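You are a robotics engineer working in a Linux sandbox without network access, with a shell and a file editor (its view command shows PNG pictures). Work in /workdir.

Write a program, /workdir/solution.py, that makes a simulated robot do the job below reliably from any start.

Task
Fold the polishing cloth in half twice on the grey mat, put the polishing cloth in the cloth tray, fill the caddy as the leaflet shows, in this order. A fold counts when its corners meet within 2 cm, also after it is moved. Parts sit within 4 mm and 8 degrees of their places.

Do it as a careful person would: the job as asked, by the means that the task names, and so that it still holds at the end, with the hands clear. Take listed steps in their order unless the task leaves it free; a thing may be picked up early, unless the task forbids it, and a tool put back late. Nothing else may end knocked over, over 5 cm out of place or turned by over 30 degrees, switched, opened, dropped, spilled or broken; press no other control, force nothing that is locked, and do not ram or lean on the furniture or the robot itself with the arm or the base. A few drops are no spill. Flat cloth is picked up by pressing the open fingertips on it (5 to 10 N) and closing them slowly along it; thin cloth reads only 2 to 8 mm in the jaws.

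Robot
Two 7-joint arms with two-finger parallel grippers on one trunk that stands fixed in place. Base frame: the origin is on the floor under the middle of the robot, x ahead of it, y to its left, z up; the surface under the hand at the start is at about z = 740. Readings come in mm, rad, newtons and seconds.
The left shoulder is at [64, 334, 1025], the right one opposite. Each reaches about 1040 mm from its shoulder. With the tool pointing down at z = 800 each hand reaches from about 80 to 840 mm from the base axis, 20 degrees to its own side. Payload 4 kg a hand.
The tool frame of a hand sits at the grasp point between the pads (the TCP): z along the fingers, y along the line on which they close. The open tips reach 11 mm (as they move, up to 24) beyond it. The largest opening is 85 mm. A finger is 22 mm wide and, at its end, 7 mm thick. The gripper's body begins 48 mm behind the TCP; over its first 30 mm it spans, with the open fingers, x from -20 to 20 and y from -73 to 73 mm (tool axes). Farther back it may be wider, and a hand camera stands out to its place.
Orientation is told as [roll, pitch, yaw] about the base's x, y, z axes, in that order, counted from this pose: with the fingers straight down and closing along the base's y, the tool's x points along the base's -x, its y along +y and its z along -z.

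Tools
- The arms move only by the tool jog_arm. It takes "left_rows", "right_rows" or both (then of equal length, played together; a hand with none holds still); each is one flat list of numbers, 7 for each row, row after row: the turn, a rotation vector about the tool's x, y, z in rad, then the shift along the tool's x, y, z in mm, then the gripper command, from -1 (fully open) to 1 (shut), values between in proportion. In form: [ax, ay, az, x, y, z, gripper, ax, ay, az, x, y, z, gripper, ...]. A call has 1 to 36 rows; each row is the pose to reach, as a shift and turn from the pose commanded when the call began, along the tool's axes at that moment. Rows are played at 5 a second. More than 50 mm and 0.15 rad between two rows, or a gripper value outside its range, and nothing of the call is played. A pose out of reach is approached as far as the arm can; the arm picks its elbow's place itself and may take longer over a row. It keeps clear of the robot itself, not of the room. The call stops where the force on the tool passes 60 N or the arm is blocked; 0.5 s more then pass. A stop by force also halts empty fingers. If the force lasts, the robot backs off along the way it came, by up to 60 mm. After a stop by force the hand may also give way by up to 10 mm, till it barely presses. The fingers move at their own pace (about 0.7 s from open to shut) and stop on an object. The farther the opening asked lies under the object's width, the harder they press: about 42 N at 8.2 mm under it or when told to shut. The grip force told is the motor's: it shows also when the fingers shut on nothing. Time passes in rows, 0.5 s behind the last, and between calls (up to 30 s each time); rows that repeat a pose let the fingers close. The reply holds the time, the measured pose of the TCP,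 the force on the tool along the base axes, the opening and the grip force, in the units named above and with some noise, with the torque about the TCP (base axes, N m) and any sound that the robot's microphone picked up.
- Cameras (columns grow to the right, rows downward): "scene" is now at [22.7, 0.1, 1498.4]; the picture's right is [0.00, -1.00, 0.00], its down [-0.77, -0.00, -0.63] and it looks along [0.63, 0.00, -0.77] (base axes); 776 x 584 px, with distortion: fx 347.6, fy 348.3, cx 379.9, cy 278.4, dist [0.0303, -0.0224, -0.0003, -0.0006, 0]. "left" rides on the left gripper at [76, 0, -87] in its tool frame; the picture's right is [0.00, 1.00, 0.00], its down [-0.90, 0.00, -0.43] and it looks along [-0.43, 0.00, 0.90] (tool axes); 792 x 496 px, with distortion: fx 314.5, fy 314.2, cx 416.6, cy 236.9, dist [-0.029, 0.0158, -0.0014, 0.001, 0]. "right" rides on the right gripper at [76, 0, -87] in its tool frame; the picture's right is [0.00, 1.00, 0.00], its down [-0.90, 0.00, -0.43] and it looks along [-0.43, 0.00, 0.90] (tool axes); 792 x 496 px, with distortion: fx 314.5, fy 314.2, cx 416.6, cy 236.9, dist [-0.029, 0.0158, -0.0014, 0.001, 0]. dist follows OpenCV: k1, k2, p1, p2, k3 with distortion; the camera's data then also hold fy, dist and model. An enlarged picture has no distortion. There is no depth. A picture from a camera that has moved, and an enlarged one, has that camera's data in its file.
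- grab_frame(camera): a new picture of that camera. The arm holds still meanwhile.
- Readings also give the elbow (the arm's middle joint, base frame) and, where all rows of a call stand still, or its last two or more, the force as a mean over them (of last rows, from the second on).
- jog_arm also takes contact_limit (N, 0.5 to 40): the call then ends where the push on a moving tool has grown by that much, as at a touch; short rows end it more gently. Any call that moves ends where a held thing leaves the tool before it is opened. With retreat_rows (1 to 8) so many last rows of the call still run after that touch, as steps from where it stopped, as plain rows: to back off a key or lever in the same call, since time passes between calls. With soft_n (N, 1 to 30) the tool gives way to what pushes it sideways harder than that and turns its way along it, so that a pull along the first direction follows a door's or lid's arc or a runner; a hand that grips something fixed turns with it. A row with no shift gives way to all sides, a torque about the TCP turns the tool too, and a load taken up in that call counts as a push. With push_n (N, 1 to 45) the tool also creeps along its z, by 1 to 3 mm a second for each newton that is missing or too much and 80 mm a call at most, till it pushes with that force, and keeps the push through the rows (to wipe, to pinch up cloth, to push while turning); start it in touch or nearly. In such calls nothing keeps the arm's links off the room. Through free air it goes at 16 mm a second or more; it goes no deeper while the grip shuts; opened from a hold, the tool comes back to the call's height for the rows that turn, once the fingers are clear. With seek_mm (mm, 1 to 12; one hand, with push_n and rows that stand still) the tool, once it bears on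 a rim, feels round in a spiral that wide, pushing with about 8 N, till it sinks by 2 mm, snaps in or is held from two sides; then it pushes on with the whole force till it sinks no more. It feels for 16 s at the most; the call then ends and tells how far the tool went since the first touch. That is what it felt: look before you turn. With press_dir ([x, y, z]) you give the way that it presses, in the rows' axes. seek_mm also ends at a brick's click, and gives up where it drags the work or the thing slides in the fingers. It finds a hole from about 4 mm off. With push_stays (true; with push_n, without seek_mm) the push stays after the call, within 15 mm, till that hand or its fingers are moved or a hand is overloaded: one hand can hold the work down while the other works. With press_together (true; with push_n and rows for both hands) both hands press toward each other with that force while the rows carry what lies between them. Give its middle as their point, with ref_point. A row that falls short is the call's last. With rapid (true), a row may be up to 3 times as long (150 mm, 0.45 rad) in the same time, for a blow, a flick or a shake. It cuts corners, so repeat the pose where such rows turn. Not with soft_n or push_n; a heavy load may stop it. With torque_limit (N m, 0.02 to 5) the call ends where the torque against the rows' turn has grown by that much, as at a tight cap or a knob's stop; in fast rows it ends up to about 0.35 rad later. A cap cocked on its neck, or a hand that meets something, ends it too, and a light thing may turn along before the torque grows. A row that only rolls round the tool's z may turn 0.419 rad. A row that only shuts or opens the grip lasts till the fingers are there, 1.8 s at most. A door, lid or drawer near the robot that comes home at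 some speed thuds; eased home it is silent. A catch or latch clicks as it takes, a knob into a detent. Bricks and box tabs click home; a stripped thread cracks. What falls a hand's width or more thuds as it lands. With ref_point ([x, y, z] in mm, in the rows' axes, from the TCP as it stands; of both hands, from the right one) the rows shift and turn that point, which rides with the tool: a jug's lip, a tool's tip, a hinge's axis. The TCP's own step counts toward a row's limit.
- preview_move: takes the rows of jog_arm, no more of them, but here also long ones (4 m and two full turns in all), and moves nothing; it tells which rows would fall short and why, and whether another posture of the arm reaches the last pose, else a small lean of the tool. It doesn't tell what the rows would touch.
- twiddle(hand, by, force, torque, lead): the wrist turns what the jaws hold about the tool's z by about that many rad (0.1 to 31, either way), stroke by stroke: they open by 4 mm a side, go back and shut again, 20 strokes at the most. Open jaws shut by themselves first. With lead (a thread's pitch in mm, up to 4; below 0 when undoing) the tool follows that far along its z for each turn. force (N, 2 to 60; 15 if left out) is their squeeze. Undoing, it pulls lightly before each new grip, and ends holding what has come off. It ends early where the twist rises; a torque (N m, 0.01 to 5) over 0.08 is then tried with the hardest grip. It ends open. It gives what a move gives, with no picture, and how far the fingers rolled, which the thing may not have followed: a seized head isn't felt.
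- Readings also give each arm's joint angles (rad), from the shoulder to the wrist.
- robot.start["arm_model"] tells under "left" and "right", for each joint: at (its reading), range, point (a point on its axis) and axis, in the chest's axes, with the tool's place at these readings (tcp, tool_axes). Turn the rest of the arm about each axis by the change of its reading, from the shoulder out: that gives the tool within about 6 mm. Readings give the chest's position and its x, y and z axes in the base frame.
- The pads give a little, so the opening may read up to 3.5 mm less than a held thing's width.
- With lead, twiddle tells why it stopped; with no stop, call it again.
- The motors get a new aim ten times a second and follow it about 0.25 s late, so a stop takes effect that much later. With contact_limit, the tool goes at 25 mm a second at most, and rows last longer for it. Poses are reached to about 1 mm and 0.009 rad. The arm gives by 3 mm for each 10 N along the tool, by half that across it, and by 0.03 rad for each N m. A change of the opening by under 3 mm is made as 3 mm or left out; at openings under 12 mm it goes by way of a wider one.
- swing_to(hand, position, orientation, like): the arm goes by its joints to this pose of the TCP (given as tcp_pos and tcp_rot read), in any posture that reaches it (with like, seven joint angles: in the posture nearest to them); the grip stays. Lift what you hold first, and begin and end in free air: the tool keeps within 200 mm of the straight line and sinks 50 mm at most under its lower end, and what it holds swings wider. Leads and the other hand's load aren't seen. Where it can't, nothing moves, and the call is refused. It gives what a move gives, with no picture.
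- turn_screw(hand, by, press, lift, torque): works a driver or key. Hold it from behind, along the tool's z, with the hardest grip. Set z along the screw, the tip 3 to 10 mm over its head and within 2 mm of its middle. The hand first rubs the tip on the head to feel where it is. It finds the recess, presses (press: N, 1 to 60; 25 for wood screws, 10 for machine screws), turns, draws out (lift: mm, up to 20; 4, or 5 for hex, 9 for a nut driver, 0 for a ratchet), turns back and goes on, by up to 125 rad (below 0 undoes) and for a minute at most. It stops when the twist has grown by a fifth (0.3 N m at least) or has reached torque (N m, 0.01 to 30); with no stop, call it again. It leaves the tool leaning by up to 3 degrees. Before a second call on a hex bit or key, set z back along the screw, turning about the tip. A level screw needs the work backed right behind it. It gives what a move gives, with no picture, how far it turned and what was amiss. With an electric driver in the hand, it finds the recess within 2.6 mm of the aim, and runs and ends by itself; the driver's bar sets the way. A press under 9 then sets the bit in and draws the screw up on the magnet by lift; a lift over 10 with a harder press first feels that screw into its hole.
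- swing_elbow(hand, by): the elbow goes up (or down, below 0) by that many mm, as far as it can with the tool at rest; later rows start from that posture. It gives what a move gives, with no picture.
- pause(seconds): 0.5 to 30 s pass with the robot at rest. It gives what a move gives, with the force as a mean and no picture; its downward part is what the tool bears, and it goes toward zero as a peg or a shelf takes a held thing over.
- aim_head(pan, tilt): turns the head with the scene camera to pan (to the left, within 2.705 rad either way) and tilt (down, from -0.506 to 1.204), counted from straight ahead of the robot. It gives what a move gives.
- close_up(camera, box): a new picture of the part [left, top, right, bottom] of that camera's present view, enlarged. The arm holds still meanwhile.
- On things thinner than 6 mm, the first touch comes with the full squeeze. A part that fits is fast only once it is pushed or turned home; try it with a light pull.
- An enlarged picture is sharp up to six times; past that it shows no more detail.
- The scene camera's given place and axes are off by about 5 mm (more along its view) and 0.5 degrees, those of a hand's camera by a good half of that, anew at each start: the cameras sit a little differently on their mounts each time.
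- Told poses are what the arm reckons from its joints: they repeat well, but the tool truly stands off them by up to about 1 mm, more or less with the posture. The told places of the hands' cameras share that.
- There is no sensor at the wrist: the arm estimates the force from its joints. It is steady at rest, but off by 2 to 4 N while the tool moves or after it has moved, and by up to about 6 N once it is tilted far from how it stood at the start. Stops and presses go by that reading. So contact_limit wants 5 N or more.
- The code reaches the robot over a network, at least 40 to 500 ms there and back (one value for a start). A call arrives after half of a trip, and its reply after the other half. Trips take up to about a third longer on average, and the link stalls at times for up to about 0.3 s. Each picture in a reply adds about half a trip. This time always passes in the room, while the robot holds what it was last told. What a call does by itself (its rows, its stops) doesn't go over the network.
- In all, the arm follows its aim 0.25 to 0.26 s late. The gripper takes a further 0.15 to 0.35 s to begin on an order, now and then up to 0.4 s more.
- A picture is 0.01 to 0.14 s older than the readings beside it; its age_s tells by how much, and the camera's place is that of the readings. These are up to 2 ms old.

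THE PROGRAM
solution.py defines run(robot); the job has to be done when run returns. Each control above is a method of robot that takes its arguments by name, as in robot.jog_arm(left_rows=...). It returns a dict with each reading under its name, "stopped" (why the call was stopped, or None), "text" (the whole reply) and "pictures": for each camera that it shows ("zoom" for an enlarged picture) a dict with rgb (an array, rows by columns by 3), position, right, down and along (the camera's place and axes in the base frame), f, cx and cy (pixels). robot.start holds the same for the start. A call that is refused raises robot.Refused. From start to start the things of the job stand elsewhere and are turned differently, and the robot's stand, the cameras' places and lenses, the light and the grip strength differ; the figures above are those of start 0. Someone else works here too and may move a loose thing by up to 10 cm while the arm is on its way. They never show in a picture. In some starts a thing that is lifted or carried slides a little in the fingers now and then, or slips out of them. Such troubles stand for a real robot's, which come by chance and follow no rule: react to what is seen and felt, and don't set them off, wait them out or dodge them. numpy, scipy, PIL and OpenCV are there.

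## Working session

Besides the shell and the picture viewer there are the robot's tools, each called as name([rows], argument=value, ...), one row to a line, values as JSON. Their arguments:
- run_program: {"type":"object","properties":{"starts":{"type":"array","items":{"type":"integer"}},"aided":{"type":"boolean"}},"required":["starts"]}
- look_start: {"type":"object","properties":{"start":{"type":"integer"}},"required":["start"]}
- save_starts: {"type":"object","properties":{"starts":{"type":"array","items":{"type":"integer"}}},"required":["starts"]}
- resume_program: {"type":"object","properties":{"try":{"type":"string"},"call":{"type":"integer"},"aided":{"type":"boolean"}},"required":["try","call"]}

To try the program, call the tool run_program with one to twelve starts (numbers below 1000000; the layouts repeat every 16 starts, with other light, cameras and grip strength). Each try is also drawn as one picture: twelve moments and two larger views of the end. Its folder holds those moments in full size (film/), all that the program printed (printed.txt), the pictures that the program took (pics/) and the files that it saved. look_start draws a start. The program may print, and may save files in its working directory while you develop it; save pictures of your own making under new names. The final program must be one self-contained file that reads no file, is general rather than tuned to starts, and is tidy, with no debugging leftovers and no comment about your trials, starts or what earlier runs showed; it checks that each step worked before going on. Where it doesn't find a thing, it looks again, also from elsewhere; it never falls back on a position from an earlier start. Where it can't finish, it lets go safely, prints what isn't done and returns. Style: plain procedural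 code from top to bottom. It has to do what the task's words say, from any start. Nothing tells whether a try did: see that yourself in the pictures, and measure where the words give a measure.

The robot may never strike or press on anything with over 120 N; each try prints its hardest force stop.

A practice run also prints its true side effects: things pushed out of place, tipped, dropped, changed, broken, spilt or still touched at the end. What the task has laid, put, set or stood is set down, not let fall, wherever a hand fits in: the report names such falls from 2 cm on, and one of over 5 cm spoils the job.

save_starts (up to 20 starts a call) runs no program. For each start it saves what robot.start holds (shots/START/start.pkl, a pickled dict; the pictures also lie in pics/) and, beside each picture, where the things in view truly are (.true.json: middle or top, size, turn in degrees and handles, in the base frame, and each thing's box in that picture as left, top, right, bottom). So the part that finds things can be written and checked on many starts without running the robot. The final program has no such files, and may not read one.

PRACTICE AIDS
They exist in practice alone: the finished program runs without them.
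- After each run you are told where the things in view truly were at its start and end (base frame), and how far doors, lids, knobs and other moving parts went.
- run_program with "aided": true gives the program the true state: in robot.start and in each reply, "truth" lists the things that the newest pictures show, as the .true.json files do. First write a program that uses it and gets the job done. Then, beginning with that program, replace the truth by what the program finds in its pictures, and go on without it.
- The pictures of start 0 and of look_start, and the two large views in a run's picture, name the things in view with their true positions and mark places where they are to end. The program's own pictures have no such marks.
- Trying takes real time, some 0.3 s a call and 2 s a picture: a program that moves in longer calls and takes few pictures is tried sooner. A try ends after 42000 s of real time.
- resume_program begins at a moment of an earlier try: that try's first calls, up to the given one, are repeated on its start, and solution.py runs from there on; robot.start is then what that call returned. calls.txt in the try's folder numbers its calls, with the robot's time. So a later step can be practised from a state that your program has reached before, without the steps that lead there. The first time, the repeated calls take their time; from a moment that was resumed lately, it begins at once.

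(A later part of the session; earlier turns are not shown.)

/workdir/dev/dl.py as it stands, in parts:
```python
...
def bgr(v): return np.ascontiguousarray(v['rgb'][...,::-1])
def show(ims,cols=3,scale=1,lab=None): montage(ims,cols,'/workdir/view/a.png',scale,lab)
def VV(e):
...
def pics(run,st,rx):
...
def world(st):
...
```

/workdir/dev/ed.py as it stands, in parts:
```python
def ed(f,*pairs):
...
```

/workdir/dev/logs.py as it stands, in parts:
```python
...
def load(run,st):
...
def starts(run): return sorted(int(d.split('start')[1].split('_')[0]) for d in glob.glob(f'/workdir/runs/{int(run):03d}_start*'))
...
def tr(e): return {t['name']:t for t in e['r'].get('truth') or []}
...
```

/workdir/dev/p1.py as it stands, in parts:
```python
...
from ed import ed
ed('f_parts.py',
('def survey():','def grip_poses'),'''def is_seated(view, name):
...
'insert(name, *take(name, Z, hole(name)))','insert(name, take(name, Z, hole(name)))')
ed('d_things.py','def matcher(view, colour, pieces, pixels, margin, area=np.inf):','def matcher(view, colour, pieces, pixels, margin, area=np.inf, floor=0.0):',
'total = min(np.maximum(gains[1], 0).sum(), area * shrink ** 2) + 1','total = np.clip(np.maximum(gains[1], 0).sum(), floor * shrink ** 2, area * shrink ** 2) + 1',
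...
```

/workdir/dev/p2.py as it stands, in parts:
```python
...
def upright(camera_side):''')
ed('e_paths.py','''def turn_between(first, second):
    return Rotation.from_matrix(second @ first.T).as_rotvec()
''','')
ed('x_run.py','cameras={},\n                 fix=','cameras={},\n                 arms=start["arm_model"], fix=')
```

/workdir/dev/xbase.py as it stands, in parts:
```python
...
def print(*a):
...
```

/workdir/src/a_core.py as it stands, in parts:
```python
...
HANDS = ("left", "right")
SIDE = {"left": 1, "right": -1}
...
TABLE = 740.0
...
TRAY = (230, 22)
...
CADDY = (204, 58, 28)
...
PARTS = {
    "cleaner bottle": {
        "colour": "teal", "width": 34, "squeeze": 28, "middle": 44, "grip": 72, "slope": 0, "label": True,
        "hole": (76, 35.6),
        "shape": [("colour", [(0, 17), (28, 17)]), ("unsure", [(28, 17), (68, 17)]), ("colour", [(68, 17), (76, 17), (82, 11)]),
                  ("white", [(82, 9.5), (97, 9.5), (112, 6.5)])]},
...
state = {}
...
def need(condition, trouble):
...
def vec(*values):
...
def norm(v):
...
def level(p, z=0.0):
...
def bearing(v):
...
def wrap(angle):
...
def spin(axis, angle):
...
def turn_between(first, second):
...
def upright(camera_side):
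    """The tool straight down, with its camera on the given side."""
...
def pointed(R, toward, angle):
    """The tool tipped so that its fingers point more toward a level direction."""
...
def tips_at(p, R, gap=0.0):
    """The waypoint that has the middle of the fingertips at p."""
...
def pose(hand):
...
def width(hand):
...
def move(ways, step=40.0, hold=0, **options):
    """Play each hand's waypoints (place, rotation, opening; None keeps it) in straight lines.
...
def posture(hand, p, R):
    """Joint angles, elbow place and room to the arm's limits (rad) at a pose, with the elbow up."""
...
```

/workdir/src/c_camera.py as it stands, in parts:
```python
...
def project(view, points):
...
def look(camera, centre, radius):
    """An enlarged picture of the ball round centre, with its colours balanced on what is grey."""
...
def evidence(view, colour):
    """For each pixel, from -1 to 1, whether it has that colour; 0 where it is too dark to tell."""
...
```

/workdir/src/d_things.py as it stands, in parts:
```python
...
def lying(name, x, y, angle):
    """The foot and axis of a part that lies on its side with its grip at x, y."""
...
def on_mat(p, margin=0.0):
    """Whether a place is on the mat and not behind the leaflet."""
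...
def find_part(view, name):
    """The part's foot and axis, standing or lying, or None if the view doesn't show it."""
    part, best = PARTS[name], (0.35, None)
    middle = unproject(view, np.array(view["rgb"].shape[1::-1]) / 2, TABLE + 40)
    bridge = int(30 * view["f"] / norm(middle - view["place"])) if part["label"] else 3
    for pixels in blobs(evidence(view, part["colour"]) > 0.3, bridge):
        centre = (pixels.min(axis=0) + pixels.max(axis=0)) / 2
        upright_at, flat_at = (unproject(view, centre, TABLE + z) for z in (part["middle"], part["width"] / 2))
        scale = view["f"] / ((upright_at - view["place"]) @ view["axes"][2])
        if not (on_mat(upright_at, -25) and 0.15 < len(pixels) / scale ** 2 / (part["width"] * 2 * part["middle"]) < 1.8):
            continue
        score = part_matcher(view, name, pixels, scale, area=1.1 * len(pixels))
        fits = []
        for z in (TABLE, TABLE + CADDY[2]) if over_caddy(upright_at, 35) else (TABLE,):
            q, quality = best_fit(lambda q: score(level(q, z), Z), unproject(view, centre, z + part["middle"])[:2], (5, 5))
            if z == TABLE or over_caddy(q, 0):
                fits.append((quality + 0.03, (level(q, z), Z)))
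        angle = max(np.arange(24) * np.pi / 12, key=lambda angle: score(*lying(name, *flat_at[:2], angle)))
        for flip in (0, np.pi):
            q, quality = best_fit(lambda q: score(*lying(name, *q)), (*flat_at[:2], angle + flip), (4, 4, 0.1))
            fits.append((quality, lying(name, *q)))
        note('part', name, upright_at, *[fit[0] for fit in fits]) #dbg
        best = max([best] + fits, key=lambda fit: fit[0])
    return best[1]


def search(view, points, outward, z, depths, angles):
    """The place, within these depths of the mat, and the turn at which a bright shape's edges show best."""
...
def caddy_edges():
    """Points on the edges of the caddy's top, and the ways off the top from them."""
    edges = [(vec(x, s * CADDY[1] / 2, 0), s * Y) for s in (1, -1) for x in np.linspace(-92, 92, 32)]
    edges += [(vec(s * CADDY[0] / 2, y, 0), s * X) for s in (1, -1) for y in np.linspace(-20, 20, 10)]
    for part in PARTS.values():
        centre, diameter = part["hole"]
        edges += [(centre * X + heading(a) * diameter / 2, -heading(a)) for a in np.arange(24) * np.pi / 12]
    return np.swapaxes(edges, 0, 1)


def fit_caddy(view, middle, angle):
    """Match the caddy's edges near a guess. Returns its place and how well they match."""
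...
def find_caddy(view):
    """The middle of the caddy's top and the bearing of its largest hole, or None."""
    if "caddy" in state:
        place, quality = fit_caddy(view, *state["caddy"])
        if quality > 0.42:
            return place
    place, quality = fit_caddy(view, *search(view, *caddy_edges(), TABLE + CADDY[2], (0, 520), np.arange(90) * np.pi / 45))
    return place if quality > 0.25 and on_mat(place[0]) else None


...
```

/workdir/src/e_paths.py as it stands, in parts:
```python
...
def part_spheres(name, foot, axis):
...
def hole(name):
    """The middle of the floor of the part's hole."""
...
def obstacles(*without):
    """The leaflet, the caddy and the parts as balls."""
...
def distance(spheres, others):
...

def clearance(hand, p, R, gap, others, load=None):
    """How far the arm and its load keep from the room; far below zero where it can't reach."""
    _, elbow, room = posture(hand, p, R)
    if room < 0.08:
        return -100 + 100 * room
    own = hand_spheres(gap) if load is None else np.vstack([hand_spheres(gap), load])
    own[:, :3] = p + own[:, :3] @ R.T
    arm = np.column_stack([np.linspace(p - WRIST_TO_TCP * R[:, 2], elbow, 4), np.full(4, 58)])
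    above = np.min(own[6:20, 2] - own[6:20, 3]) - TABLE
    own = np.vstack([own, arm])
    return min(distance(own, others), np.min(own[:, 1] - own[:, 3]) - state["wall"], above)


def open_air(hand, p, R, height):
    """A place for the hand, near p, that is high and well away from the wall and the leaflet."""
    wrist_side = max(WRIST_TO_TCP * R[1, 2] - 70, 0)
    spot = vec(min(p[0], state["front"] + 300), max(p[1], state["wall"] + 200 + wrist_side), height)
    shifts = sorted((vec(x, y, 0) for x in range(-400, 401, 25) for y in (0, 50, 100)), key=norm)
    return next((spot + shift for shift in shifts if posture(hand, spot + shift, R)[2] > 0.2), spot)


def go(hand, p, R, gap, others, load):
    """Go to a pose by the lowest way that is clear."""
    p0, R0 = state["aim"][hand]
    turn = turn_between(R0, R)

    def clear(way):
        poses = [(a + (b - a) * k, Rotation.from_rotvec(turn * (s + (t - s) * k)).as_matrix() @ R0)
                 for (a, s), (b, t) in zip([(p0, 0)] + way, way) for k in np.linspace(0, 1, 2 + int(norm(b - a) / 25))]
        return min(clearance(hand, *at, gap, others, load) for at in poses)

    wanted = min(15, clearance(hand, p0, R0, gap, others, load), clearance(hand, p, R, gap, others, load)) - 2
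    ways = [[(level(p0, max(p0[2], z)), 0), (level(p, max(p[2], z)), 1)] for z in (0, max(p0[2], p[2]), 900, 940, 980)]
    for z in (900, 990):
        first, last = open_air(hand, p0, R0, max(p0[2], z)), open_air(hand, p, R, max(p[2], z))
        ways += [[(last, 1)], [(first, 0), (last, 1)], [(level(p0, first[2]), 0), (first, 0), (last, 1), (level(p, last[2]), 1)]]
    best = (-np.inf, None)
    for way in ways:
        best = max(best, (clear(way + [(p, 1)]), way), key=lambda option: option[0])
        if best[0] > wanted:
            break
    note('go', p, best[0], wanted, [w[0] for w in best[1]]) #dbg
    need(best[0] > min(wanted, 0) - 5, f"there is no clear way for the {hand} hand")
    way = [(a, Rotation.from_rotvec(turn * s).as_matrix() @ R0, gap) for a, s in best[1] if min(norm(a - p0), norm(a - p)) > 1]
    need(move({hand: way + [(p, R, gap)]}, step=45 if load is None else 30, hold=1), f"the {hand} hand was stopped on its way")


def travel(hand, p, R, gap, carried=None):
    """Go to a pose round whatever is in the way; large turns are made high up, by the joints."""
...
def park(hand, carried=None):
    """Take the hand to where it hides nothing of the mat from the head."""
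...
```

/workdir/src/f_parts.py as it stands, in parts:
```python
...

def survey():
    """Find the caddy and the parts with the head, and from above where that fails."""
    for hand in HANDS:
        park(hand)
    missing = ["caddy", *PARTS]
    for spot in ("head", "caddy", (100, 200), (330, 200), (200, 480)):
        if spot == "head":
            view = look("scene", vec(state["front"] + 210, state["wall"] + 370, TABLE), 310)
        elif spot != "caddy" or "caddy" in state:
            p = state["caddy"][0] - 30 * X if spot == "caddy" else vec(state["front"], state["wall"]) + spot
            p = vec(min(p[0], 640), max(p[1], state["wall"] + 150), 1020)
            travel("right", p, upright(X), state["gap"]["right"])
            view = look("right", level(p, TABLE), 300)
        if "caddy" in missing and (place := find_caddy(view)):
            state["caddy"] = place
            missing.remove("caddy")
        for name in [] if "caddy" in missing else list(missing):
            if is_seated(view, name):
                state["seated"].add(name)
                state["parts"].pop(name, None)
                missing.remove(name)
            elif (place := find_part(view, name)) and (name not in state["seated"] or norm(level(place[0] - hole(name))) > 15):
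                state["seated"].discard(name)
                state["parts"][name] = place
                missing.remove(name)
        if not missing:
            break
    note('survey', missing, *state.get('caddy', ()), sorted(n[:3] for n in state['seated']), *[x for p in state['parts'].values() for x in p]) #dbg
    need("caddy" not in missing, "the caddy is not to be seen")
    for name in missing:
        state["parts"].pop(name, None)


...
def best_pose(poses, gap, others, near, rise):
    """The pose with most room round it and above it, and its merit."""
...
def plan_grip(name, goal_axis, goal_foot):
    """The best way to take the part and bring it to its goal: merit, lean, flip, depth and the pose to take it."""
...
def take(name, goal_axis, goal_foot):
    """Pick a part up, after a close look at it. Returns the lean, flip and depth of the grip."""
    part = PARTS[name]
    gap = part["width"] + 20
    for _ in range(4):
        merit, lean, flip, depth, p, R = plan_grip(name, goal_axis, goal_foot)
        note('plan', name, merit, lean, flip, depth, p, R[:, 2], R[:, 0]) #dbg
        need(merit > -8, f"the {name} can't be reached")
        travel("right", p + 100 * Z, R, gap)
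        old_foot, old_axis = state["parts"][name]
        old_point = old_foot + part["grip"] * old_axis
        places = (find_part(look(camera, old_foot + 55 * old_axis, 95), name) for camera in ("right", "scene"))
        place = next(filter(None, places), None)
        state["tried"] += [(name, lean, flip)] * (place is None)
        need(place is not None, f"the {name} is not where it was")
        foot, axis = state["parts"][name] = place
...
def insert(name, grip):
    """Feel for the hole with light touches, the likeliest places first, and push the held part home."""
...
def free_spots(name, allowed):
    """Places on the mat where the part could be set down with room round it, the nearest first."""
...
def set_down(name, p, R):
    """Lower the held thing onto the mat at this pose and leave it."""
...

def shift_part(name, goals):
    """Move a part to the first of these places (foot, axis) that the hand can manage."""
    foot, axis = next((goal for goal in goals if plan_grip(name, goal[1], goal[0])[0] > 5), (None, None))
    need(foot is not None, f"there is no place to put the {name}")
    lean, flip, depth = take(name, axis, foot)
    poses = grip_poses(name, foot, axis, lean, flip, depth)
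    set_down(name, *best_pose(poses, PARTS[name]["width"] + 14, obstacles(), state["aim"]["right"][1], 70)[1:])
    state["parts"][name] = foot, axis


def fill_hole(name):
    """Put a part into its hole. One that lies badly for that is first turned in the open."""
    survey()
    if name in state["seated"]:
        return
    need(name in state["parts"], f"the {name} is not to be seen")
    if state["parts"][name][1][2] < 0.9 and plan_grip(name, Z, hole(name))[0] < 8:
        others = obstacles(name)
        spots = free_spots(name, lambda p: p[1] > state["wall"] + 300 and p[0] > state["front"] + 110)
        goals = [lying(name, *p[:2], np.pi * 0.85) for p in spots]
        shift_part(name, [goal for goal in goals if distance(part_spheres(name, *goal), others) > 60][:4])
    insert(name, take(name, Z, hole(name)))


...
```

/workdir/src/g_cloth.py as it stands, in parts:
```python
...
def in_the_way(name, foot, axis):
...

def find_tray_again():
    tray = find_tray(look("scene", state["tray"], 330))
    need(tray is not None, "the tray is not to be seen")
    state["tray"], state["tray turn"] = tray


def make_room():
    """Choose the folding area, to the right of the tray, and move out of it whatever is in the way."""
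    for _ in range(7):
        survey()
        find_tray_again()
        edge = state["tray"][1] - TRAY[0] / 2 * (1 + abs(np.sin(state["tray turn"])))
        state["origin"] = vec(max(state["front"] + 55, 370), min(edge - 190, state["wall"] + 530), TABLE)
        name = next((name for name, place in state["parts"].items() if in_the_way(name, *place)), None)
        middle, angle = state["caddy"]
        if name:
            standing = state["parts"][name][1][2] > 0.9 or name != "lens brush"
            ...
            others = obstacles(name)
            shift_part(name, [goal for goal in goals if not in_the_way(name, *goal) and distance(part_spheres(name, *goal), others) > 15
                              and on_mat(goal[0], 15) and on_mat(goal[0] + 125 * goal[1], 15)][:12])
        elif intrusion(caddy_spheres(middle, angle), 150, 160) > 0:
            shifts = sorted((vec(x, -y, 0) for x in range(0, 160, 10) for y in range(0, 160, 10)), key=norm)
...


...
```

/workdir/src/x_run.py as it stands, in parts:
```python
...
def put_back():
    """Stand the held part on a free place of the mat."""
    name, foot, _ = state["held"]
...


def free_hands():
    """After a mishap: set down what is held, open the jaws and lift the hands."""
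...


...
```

```bash
cd /workdir; cat > dev/q12.py <<'EOF'
exec(open('/workdir/dev/dl.py').read())
import time
rng=np.random.default_rng(0); out=[]
state['aim']={'right':(vec(215,-320,1000),upright(X))}
for st in range(16):
  for k,name in enumerate(PARTS):
    T=world(st); c=T['four-hole caddy']; state['caddy']=(level(c['centre'],768),np.radians(c['yaw']+90)); state['seated']=set(list(PARTS)[:k])
    for n in list(PARTS)[k+1:]:
        state['parts'][n]=(level(T[n]['centre'],740),Z) if n!='lens brush' else lying(n,*(vec(*T[n]['centre'])[:2]+vec(0,20)),-np.pi/2)
    for rep in range(2):
        for _ in range(200):
            base=vec(*T[name]['centre'])[:2] if rep==0 else (vec(*T[name]['centre'])[:2]+state['caddy'][0][:2])/2+vec(0,40)
            pl=lying(name,*(base+rng.normal(0,45,2)),rng.uniform(0,6.28)); S=part_spheres(name,*pl)
            if distance(S,obstacles(name))>0 and (S[:,1]-S[:,3]).min()>state['wall'] and on_mat(S[4,:3],10): break
        state['parts'][name]=pl; t=time.time(); d=plan_grip(name,Z,hole(name))[0]; s=None; ng=None
        if d<8:
            others=obstacles(name)
            spots=free_spots(name, lambda p: p[1] > state["wall"] + 300 and p[0] > state["front"] + 110)
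            goals=[lying(name,*p[:2],np.pi*.85) for p in spots]; goals=[g for g in goals if distance(part_spheres(name,*g),others)>60][:4]; ng=len(goals)
            s=max([plan_grip(name,g[1],g[0])[0] for g in goals],default=-999)
            if s<=5: print(st,name[:3],np.round(S[4,:2]),'wall',round(S[4,1]-state['wall']),'hd',round(np.degrees(bearing(pl[1]))),'gapobs',round(distance(S,others)),'direct',round(d),'shift',round(s),ng)
        out.append((d,s if s is not None else 99))
o=np.array(out); print(len(o),'direct',(o[:,0]>=8).mean(),'ok',((o[:,0]>=8)|(o[:,1]>5)).mean(),'lenient',((o[:,0]>-8)|(o[:,1]>-8)).mean())
EOF
time python3 dev/q12.py
```

```text
0 cle [ 920. -448.] wall 45 hd 15 gapobs 31 direct -112 shift -113 4
0 dus [ 515. -320.] wall 173 hd -97 gapobs 6 direct -1 shift -2 4
0 swa [ 509. -424.] wall 69 hd -165 gapobs 34 direct -45 shift 4 4
0 swa [ 644. -301.] wall 192 hd -127 gapobs 13 direct -10 shift -8 4
3 dus [ 850. -446.] wall 47 hd -49 gapobs 29 direct -112 shift 1 4
3 dus [ 824. -408.] wall 85 hd 51 gapobs 19 direct -112 shift -100 4
3 swa [ 673. -233.] wall 260 hd -171 gapobs 10 direct -104 shift -9 4
4 cle [ 737. -415.] wall 178 hd 140 gapobs 4 direct -14 shift -24 4
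5 cle [ 663. -449.] wall 44 hd -31 gapobs 72 direct -112 shift -19 4
5 dus [ 713. -451.] wall 42 hd -179 gapobs 101 direct -30 shift -26 4
5 dus [ 794. -255.] wall 238 hd 106 gapobs 2 direct -98 shift -108 4
7 cle [ 410. -172.] wall 321 hd -99 gapobs 3 direct -11 shift 1 4
7 dus [ 529. -360.] wall 133 hd -59 gapobs 6 direct -3 shift -4 4
7 len [ 517. -225.] wall 268 hd 62 gapobs 8 direct -11 shift -6 4
8 cle [ 429. -485.] wall 58 hd -6 gapobs 38 direct -12 shift -9 4
8 swa [ 489. -137.] wall 406 hd -110 gapobs 11 direct -3 shift 3 4
8 len [ 283. -317.] wall 226 hd -173 gapobs 27 direct -167 shift -32 4
9 dus [ 713. -424.] wall 69 hd 171 gapobs 20 direct -21 shift 1 4
9 dus [ 586. -316.] wall 177 hd -104 gapobs 5 direct -19 shift -3 4
10 dus [ 789. -453.] wall 40 hd -180 gapobs 31 direct -30 shift -28 4
11 cle [ 458. -405.] wall 138 hd 97 gapobs 16 direct 6 shift 1 4
11 dus [ 689. -491.] wall 52 hd -168 gapobs 49 direct -23 shift -14 4
11 dus [ 694. -429.] wall 114 hd 8 gapobs 11 direct -17 shift -5 4
11 len [ 543. -336.] wall 207 hd -113 gapobs 19 direct -6 shift 0 4
12 len [ 482. -424.] wall 69 hd 171 gapobs 172 direct -107 shift 1 4
12 len [ 608. -304.] wall 189 hd 137 gapobs 27 direct 5 shift 1 4
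13 dus [ 402. -523.] wall 70 hd -5 gapobs 24 direct 2 shift 2 4
13 len [ 447. -509.] wall 84 hd -29 gapobs 57 direct -33 shift 0 4
13 len [ 500. -402.] wall 191 hd 32 gapobs 20 direct 0 shift -4 4
15 cle [ 592. -259.] wall 234 hd 6 gapobs 5 direct -6 shift -7 4
15 swa [ 730. -323.] wall 170 hd 87 gapobs 11 direct -6 shift -5 4
128 direct 0.328125 ok 0.7578125 lenient 0.90625
real	0m26.723s
user	0m26.774s
sys	0m0.145s
```

```bash
cd /workdir; grep -m3 "^part swab" runs/015_start20/out.txt; cat > dev/p3.py <<'EOF'
import sys; sys.path.insert(0,'/workdir/dev')
from ed import ed
ed('d_things.py',
'''        if not (on_mat(upright_at, -25) and 0.15 < len(pixels) / scale ** 2 / (part["width"] * 2 * part["middle"]) < 1.8):
            continue
''','''        share = len(pixels) / scale ** 2 / (part["width"] * 2 * part["middle"])
        if not on_mat(upright_at, -25) or not 0.15 < share < 1.8 or np.abs(flat_at - state["tray"]).max() < TRAY[0] / 2:
            continue
''',
'''            fits.append((quality, lying(name, *q)))
''','''            foot, axis = lying(name, *q)
            if min(foot[1], (foot + 2 * part["middle"] * axis)[1]) > state["wall"] - 8:
                fits.append((quality, (foot, axis)))
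''',
'''    """Points on the edges of the caddy's top, and the ways off the top from them."""''','''    """Points on the edges of the caddy's top and its empty holes, and the ways off the top from them."""''',
'''    for part in PARTS.values():
        centre, diameter = part["hole"]
''','''    for centre, diameter in (part["hole"] for name, part in PARTS.items() if name not in state["seated"]):
''',
('    if "caddy" in state:\n        place, quality = fit_caddy','def find_tray'),'''    fits, angles = [], np.arange(-45, 45) * np.pi / 45
    if "caddy" in state:
        fits.append(fit_caddy(view, *state["caddy"]))
        angles = state["caddy"][1] + (angles[25:66] if state["seated"] else angles)
    if not fits or fits[0][1] < 0.42:
        fits.append(fit_caddy(view, *search(view, *caddy_edges(), TABLE + CADDY[2], (0, 520), angles)))
    place, quality = max(fits, key=lambda fit: fit[1])
    return place if quality > 0.25 and on_mat(place[0]) else None


''')
ed('e_paths.py',
'''def clearance(hand, p, R, gap, others, load=None):''','''def clearance(hand, p, R, gap, others, load=None, spare=0.08):''',
'''    if room < 0.08:''','''    if room < spare:''',
'''    turn = turn_between(R0, R)

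    def clear''','''    turn, spare = turn_between(R0, R), 0.08 if posture(hand, p0, R0)[2] > 0.08 else -1

    def clear''',
'''clearance(hand, *at, gap, others, load) for''','''clearance(hand, *at, gap, others, load, spare) for''',
'''clearance(hand, p0, R0, gap, others, load), clearance(hand, p, R, gap, others, load))''','''*(clearance(hand, *at, gap, others, load, spare) for at in ((p0, R0), (p, R))))''',
'''    return next((spot + shift for shift in shifts if posture(hand, spot + shift, R)[2] > 0.2), spot)''',
'''    return next((spot + shift for shift in shifts if posture(hand, spot + shift, R)[2] > 0.2), spot)''')
ed('f_parts.py',
('def survey():','        if "caddy" in missing and'),'''def look_down(p, radius=300):
    """A view of a place from the right hand, as nearly from above as the arm manages."""
    travel("right", vec(min(p[0], 640), max(p[1], state["wall"] + 150), 1020), upright(X), state["gap"]["right"])
    return look("right", level(p, TABLE), radius)


def survey():
    """Find the caddy and the parts with the head, and from above where that fails or a part seems to have fallen."""
    for hand in HANDS:
        park(hand)
    missing = ["caddy", *PARTS]
    for spot in ("head", "caddy", (100, 200), (330, 200), (200, 480)):
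        if spot == "head":
            view = look("scene", vec(state["front"] + 210, state["wall"] + 370, TABLE), 310)
        elif spot != "caddy" or "caddy" in state:
            view = look_down(state["caddy"][0] - 30 * X if spot == "caddy" else vec(state["front"], state["wall"]) + spot)
''',
'''    for name in missing:
        state["parts"].pop(name, None)
''','''    for name, (foot, axis) in list(state["parts"].items()):
        if name in missing:
            del state["parts"][name]
        elif axis[2] < 0.9 and name != "lens brush":
            state["parts"][name] = find_part(look_down(foot + 45 * axis, 110), name) or (foot, axis)
''',
'''need(merit > -8, f"the {name} can't be reached")''','''need(merit > -10, f"the {name} can't be reached")''',
('def shift_part(','    lean, flip, depth = take'),'''def best_goal(name, goals):
    """The merit of moving the part to the first of these places (foot, axis) that the hand can manage well, and that place."""
    return max(((min(plan_grip(name, axis, foot)[0], 8), (foot, axis)) for foot, axis in goals), key=lambda option: option[0], default=(-99, None))


def shift_part(name, foot, axis):
    """Move a part to another place on the mat."""
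''',
('    if state["parts"][name][1][2] < 0.9 and plan_grip','    insert(name, take'),'''    merit = plan_grip(name, Z, hole(name))[0]
    if state["parts"][name][1][2] < 0.9 and merit < 8:
        others = obstacles(name)
        spots = free_spots(name, lambda p: p[1] > state["wall"] + 300 and p[0] > state["front"] + 110 and p[1] < state["tray"][1] - 230)
        goals = [lying(name, *p[:2], np.pi * 0.85) for p in spots]
        better, goal = best_goal(name, [goal for goal in goals if distance(part_spheres(name, *goal), others) > 60][:4])
        if better > merit:
            shift_part(name, *goal)
''')
ed('g_cloth.py',
'''min(edge - 190,''','''min(edge - 200,''',
('            shift_part(name, [goal','        elif intrusion'),'''            _, goal = best_goal(name, [goal for goal in goals if not in_the_way(name, *goal) and distance(part_spheres(name, *goal), others) > 15
                                       and on_mat(goal[0], 15) and on_mat(goal[0] + 125 * goal[1], 15)][:12])
            need(goal, f"there is no place to put the {name}")
            shift_part(name, *goal)
''')
ed('x_run.py',
('    """Stand the held part','def free_hands'),'''    """Set the held part down on a free place of the mat."""
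    name, foot, _ = state["held"]
    p, R = pose("right")
    move({"right": (p + 30 * Z,)}, step=15)
    drop = min(np.min(state["load"][:, :3] @ R[2] - state["load"][:, 3]), foot @ R[2])
    poses = [(level(spot - turned @ foot, TABLE - drop), turned)
             for spot in free_spots(name, lambda place: True)[:6] for turned in (spin(Z, k * np.pi / 4) @ R for k in range(8))]
    set_down(name, *best_pose(poses, width("right") + 15, obstacles(), R, 70)[1:])


''')
EOF
python3 dev/p3.py && dev/build.sh dev/g2.py && cat > dev/q13.py <<'EOF'
exec(open('/workdir/dev/dl.py').read())
def note(*a): pass
for st in starts(15):
    L=load(15,st); T0=world(st); state['tray']=vec(*T0['cloth tray']['centre']) if 'centre' in T0['cloth tray'] else vec(*T0['cloth tray']['top']); out=[]; T={}
    for e in L:
        T.update(tr(e))
        if 'pic' in e and e['who'].startswith(('survey<fill','bring_over')):
            c=T['four-hole caddy']; true=(level(c['centre'],768),np.radians(c['yaw']+90))
            state['seated']={n for n in PARTS if norm(level(vec(*T[n]['centre'])-true[0]))<90 and abs(T[n]['foot_top_z'][0]-745)<1.5}
            state['caddy']=true; v=VV(e)
            if e['who'].startswith('survey'):
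                q=fit_caddy(v,*true)[1]; state['caddy']=(true[0]+vec(40,50,0),true[1]+.1); p=find_caddy(v)
                out.append(f"S{len(state['seated'])}:{q:.2f}/"+('None' if p is None else f"{norm(p[0]-true[0]):.0f},{np.degrees(wrap(p[1]-true[1])):.0f}"))
            else: p,q=fit_caddy(v,*true); out.append(f"{e['kw']['camera'][0]}{q:.2f}")
    print(st,*out)
EOF
python3 dev/q13.py
```

```text
part swab tube [481,-520,782] -1.05 0.84 0.77
part swab tube [489,-530,782] -1.19 0.85 0.80
part swab tube [489,-530,782] -1.12 0.85 0.80
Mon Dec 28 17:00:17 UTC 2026
5 S0:0.77/2,1 s0.84 r0.56 S1:0.73/1,0 s0.73 r0.24 S2:0.62/1,-0 s0.62 r0.36
20 S0:0.74/1,1 s0.77 r0.22 S1:0.70/1,1 s0.71 r0.55 S2:0.61/1,1 S2:0.61/1,1 S2:0.61/1,1 s0.52 r0.49
46 S0:0.71/2,0 s0.75 r0.70 S1:0.67/1,0 s0.68 r0.22 S2:0.57/1,0 s0.60 r0.64 S3:0.50/1,0 s0.13 r0.28 s0.54 s0.12 r0.33Traceback (most recent call last):
  File "/workdir/dev/q13.py", line 4, in <module>
    L=load(15,st); T0=world(st); state['tray']=vec(*T0['cloth tray']['centre']) if 'centre' in T0['cloth tray'] else vec(*T0['cloth tray']['top']); out=[]; T={}
                                                                                               ~~^^^^^^^^^^^^^^
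KeyError: 'cloth tray'
```

```bash
cd /workdir; sed -i "s/state\['tray'\]=vec(\*T0\['cloth tray'\]\['centre'\]) if 'centre' in T0\['cloth tray'\] else vec(\*T0\['cloth tray'\]\['top'\])/state['tray']=vec(state['front']+215,state['wall']+790,740)/" dev/q13.py; python3 dev/q13.py | tail -9; cat > dev/q14.py <<'EOF'
exec(open('/workdir/dev/dl.py').read())
ims=[]
for e in [pics(15,20,'survey')[i] for i in (0,-1)]:
    v=VV(e); u=project(v,vec(510,-555,782)).astype(int); s=np.s_[max(u[1]-70,0):u[1]+70,max(u[0]-90,0):u[0]+50]
    ims+= [cv2.resize(bgr(v)[s],None,fx=3,fy=3),cv2.resize(cv2.cvtColor(((evidence(v,'green')[s]+1)*127).astype(np.uint8),8),None,fx=3,fy=3)]; print(u,v['rgb'].shape)
show(ims,4)
EOF
python3 dev/q14.py
```

```text
59 S0:0.70/1,0 s0.54 r0.67 S1:0.62/1,0 s0.34 r0.19 S2:0.48/1,0 S2:0.48/1,0 S2:0.48/1,0 s0.60 r0.20
76 S0:0.69/1,0 s0.74 r0.71 S1:0.64/1,0 s0.72 r0.22 S2:0.55/1,0 s0.59 r0.33 S3:0.48/1,0 s0.05 r0.30
80 S0:0.53/1,1 s0.33 r0.20 S1:0.49/1,1 s0.55 r0.46 S2:0.40/1,0 s0.42 r0.32 S3:0.31/None
104 S0:0.71/0,1 s0.76 r0.43 S1:0.67/1,-0 s0.71 r0.27 S2:0.60/1,-0 s0.59 r0.58 S3:0.53/1,-0 s0.58 r0.58
113 S0:0.66/0,1 s0.74 r0.73 S1:0.64/1,-0 s0.68 r0.44 S2:0.57/1,-0 s0.55 r0.30 S3:0.51/1,-0 S3:0.51/1,-0 s0.29 r0.27 s0.55 s0.29 r0.28
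137 S0:0.77/1,-0 s0.77 r0.68
146 S0:0.67/1,1 s0.75 r0.58 S1:0.64/1,1 S1:0.64/1,1
167 S0:0.61/1,-0 s0.66 r0.68 S1:0.57/1,-0 s0.62 r0.27 S2:0.48/2,-0 s0.53 r0.35 S3:0.40/None S3:0.60/1,0 s0.42 r0.04 s0.43 S3:0.41/None S3:0.61/2,0 S3:0.10/243,9
189 S0:0.70/1,-0 s0.75 r0.69 S1:0.66/1,0 s0.69 r0.27 S2:0.55/1,0 s0.58 r0.33 S3:0.47/4,4 s0.34 r0.32
[781 382] (584, 776, 3)
[776 393] (584, 776, 3)
```

```bash
cd /workdir; cat > dev/q15.py <<'EOF'
exec(open('/workdir/dev/dl.py').read())
np.set_printoptions(precision=2,suppress=True,linewidth=200)
for h in HANDS:
  s=SIDE[h]
  for F,E in ((303,185),(253,135),(403,185),(353,85),(453,85)):
    o=vec(max(F+55,370),E-200,740); out=[]
    for left,up,tilt in ((-113,0,0),(0,115,.3),(115,15,.3),(115,15,.6),(115,15,.85)):
        R=pointed(upright(-X),-s*Y,tilt); p=tips_at(o+vec(50,s*left,up),R)[0]; q,e,room=posture(h,p,R); out.append(f"j7={q[6]:.2f} j5={q[4]:.2f} j6={q[5]:.2f}")
    print(h,F,E,' | '.join(out))
EOF
python3 dev/q15.py
```

```text
left 303 185 j7=2.23 j5=0.00 j6=0.89 | j7=2.83 j5=-0.40 j6=0.68 | j7=-2.81 j5=-0.75 j6=0.42 | j7=-2.01 j5=-1.33 j6=0.62 | j7=-1.70 j5=-1.43 j6=0.86
left 253 135 j7=2.19 j5=0.00 j6=1.00 | j7=2.71 j5=-0.36 j6=0.70 | j7=-2.97 j5=-0.70 j6=0.42 | j7=-2.06 j5=-1.42 j6=0.59 | j7=-1.71 j5=-1.57 j6=0.85
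left 403 185 j7=2.34 j5=0.00 j6=1.05 | j7=2.86 j5=-0.36 j6=0.83 | j7=-2.98 j5=-0.54 j6=0.59 | j7=-2.33 j5=-1.05 j6=0.70 | j7=-2.01 j5=-1.25 j6=0.91
left 353 85 j7=2.19 j5=0.00 j6=1.22 | j7=2.62 j5=-0.31 j6=0.80 | j7=3.09 j5=-0.56 j6=0.50 | j7=-2.30 j5=-1.30 j6=0.58 | j7=-1.88 j5=-1.57 j6=0.83
left 453 85 j7=2.30 j5=0.00 j6=1.63 | j7=2.67 j5=-0.29 j6=1.00 | j7=3.01 j5=-0.42 j6=0.71 | j7=-2.63 j5=-0.98 j6=0.71 | j7=-2.23 j5=-1.30 j6=0.88
right 303 185 j7=2.27 j5=-0.00 j6=0.82 | j7=2.91 j5=-0.42 j6=0.67 | j7=-2.72 j5=-0.76 j6=0.43 | j7=-1.99 j5=-1.27 j6=0.63 | j7=-1.71 j5=-1.35 j6=0.87
right 253 135 j7=2.33 j5=-0.00 j6=0.73 | j7=3.05 j5=-0.45 j6=0.67 | j7=-2.60 j5=-0.75 j6=0.44 | j7=-1.98 j5=-1.14 j6=0.67 | j7=-1.74 j5=-1.19 j6=0.89
right 403 185 j7=2.38 j5=-0.00 j6=0.99 | j7=2.93 j5=-0.37 j6=0.82 | j7=-2.91 j5=-0.54 j6=0.59 | j7=-2.30 j5=-1.01 j6=0.73 | j7=-2.01 j5=-1.19 j6=0.94
right 353 85 j7=2.45 j5=-0.00 j6=0.72 | j7=-3.11 j5=-0.44 j6=0.74 | j7=-2.60 j5=-0.62 j6=0.54 | j7=-2.10 j5=-0.94 j6=0.75 | j7=-1.89 j5=-1.02 j6=0.98
right 453 85 j7=2.56 j5=-0.00 j6=0.92 | j7=3.13 j5=-0.37 j6=0.91 | j7=-2.79 j5=-0.46 j6=0.73 | j7=-2.37 j5=-0.79 j6=0.89 | j7=-2.15 j5=-0.94 j6=1.10
```

```bash
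cd /workdir; sed -n '52,99p' dev/e5.py | cut -c1-240
```

```text
    ml,mr=[[j for j in ((i+1)%4,(i-1)%4) if j not in near][0] for i in near]
    e=unit(level(k[il]-k[ir])); f=np.cross(e,Z); d={'left':unit(f-e),'right':unit(f+e)}
    do_grip({h:sweep_rows(h,k[i]+a*d[h],d[h],X,a,.05) for h,i in zip(HANDS,near)},True)
    note('W',width('left'),width('right'))
    o=a*.707; w=157.5-o-slack; H=[(.785,0,.15),(0,0,.15),(0,.6,.15)][mode]; M=[(.785,0,.15),(0.2,0,.15),(0.2,.3,.15)][mode]
    both([(F+130,830,-5,M),(F+150,1000,-5,H),(F+100,1075,0,H),(F+15,1075,0,H)],w,hold=1)
    K('hang',vec(F,0,920),230)
    both([(F+15,1042,0,H),(F+120,945,0,H),(F+265,820,0,M)],w,step=30)
    k=K('laid',vec(F+120,0,740),200)
    B={'left':k[ml],'right':k[mr]}; e=unit(level(k[ml]-k[mr])); f=np.cross(e,Z); mid=level(k[ml]+k[mr])/2
    ways={}
    for h in HANDS:
        s=SIDE[h]; dd=unit(f-s*e); Rend=pointed(upright(np.cross(Z,dd)*s),dd,lean); R0=state['aim'][h][1]
        rv=Rotation.from_matrix(Rend@R0.T).as_rotvec()
        ways[h]=[tips_at(mid+f*x+s*e*(w+slack*t)+Z*(740+z),Rotation.from_rotvec(rv*t).as_matrix()@R0) for x,z,t in ((190,105,.1),(140,110,.3),(80,80,.6),(o+15,35,.9),(o,6+7*np.sin(lean),1))]
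    move(ways,step=30,hold=1)
    let_go({h:-unit(f-SIDE[h]*e) for h in HANDS}); park()
    k=K('fold1',vec(F+110,0,740),170); say('E1',np.round(k[il]-k[ml]),np.round(k[ir]-k[mr])); note('E1',k[il]-k[ml],k[ir]-k[mr])
    # second fold, left to right
    e=unit(level(k[ml]-k[mr])); f=np.cross(e,Z); dd=unit(f-e); tip=level(k[il]+k[ml])/2; goal=level(k[ir]+k[mr])/2; o2=a2*.707
    do_grip({'right':sweep_rows('right',tip+a2*dd,dd,X,a2,tilt2,press2)},True)
    G=tips('right')+Z*4; Rn=state['aim']['right'][1]
    move({'right':tips_at(G,pointed(Rn,X,.35))})
    do_grip({'left':sweep_rows('left',tip+f*142-e*22,-e,X,22,.05)},True)
    note('W',width('left'),width('right')); Rf=state['aim']['left'][1]
    ways={h:[] for h in HANDS}; span=norm(goal-tip)
    for t,z in ((.1,35),(.3,90),(.5,115),(.7,88),(.88,35),(1,9)):
        Rr=pointed(spin(Z,-np.pi/2*t)@Rn,X,.35)
        ways['right'].append(tips_at(tip+f*o2-e*(o2+(span-2*o2)*t)+Z*(740+z),Rr))
        ways['left'].append(tips_at(tip+f*(142-3*np.sin(np.pi*t))-e*(22+(span-44)*t)+Z*(740+z),pointed(Rf,-e,-.1*t)))
    move({h:x[:2] for h,x in ways.items()},step=30)
    k=K('lift2',vec(F+110,0,740),170)
    move({h:x[2:] for h,x in ways.items()},step=30,hold=1)
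    let_go({'left':-e,'right':-unit(f+e)}); park()
    k=K('fold2',vec(F+110,-70,740),130); sp=lambda k:round(max(norm(p-q) for p in k for q in k)); say('E2',sp(k)); note('E2',sp(k),k-k.mean(0))
    if sp(k)>60: return
    dd=unit(f+e); tip=level(k.mean(0))
    do_grip({'right':sweep_rows('right',tip+a2*dd,dd,-Y,a2,tilt2,press2)},True)
    Rn=state['aim']['right'][1]; move({'right':tips_at(tips('right')+Z*4,pointed(Rn,Y,.2))})
    do_grip({'left':sweep_rows('left',tip+e*140+f*25,f,Y,25,tilt2,press2)},True)
    note('W',width('left'),width('right'))
    T=vec(618,300,744); w=(140-o2)/2-2; mid=(tips('left')+tips('right'))/2; Rs={'left':upright(Y),'right':pointed(upright(heading(-np.pi/4)),Y,.3)}
    def carry(pts,**kw): move({h:[tips_at(p+SIDE[h]*w*Y,Rs[h]) for p in pts] for h in HANDS},**kw)
    carry([mid+vec(40,0,50),mid+vec(90,0,185)],step=30,hold=1)
    K('lift3',vec(F+110,-70,800),170)
    carry([T+vec(85,9,185)],hold=1); carry([T+vec(85,9,140),T+vec(-60,9,12)],step=25,hold=1)
    let_go({'left':-X,'right':-unit(X+Y)}); move({'left':(vec(470,480,920),),'right':(vec(470,-100,920),)})
    k=K('tray',T,140); say('E3',sp(k)); note('E3',sp(k),k-k.mean(0))
```

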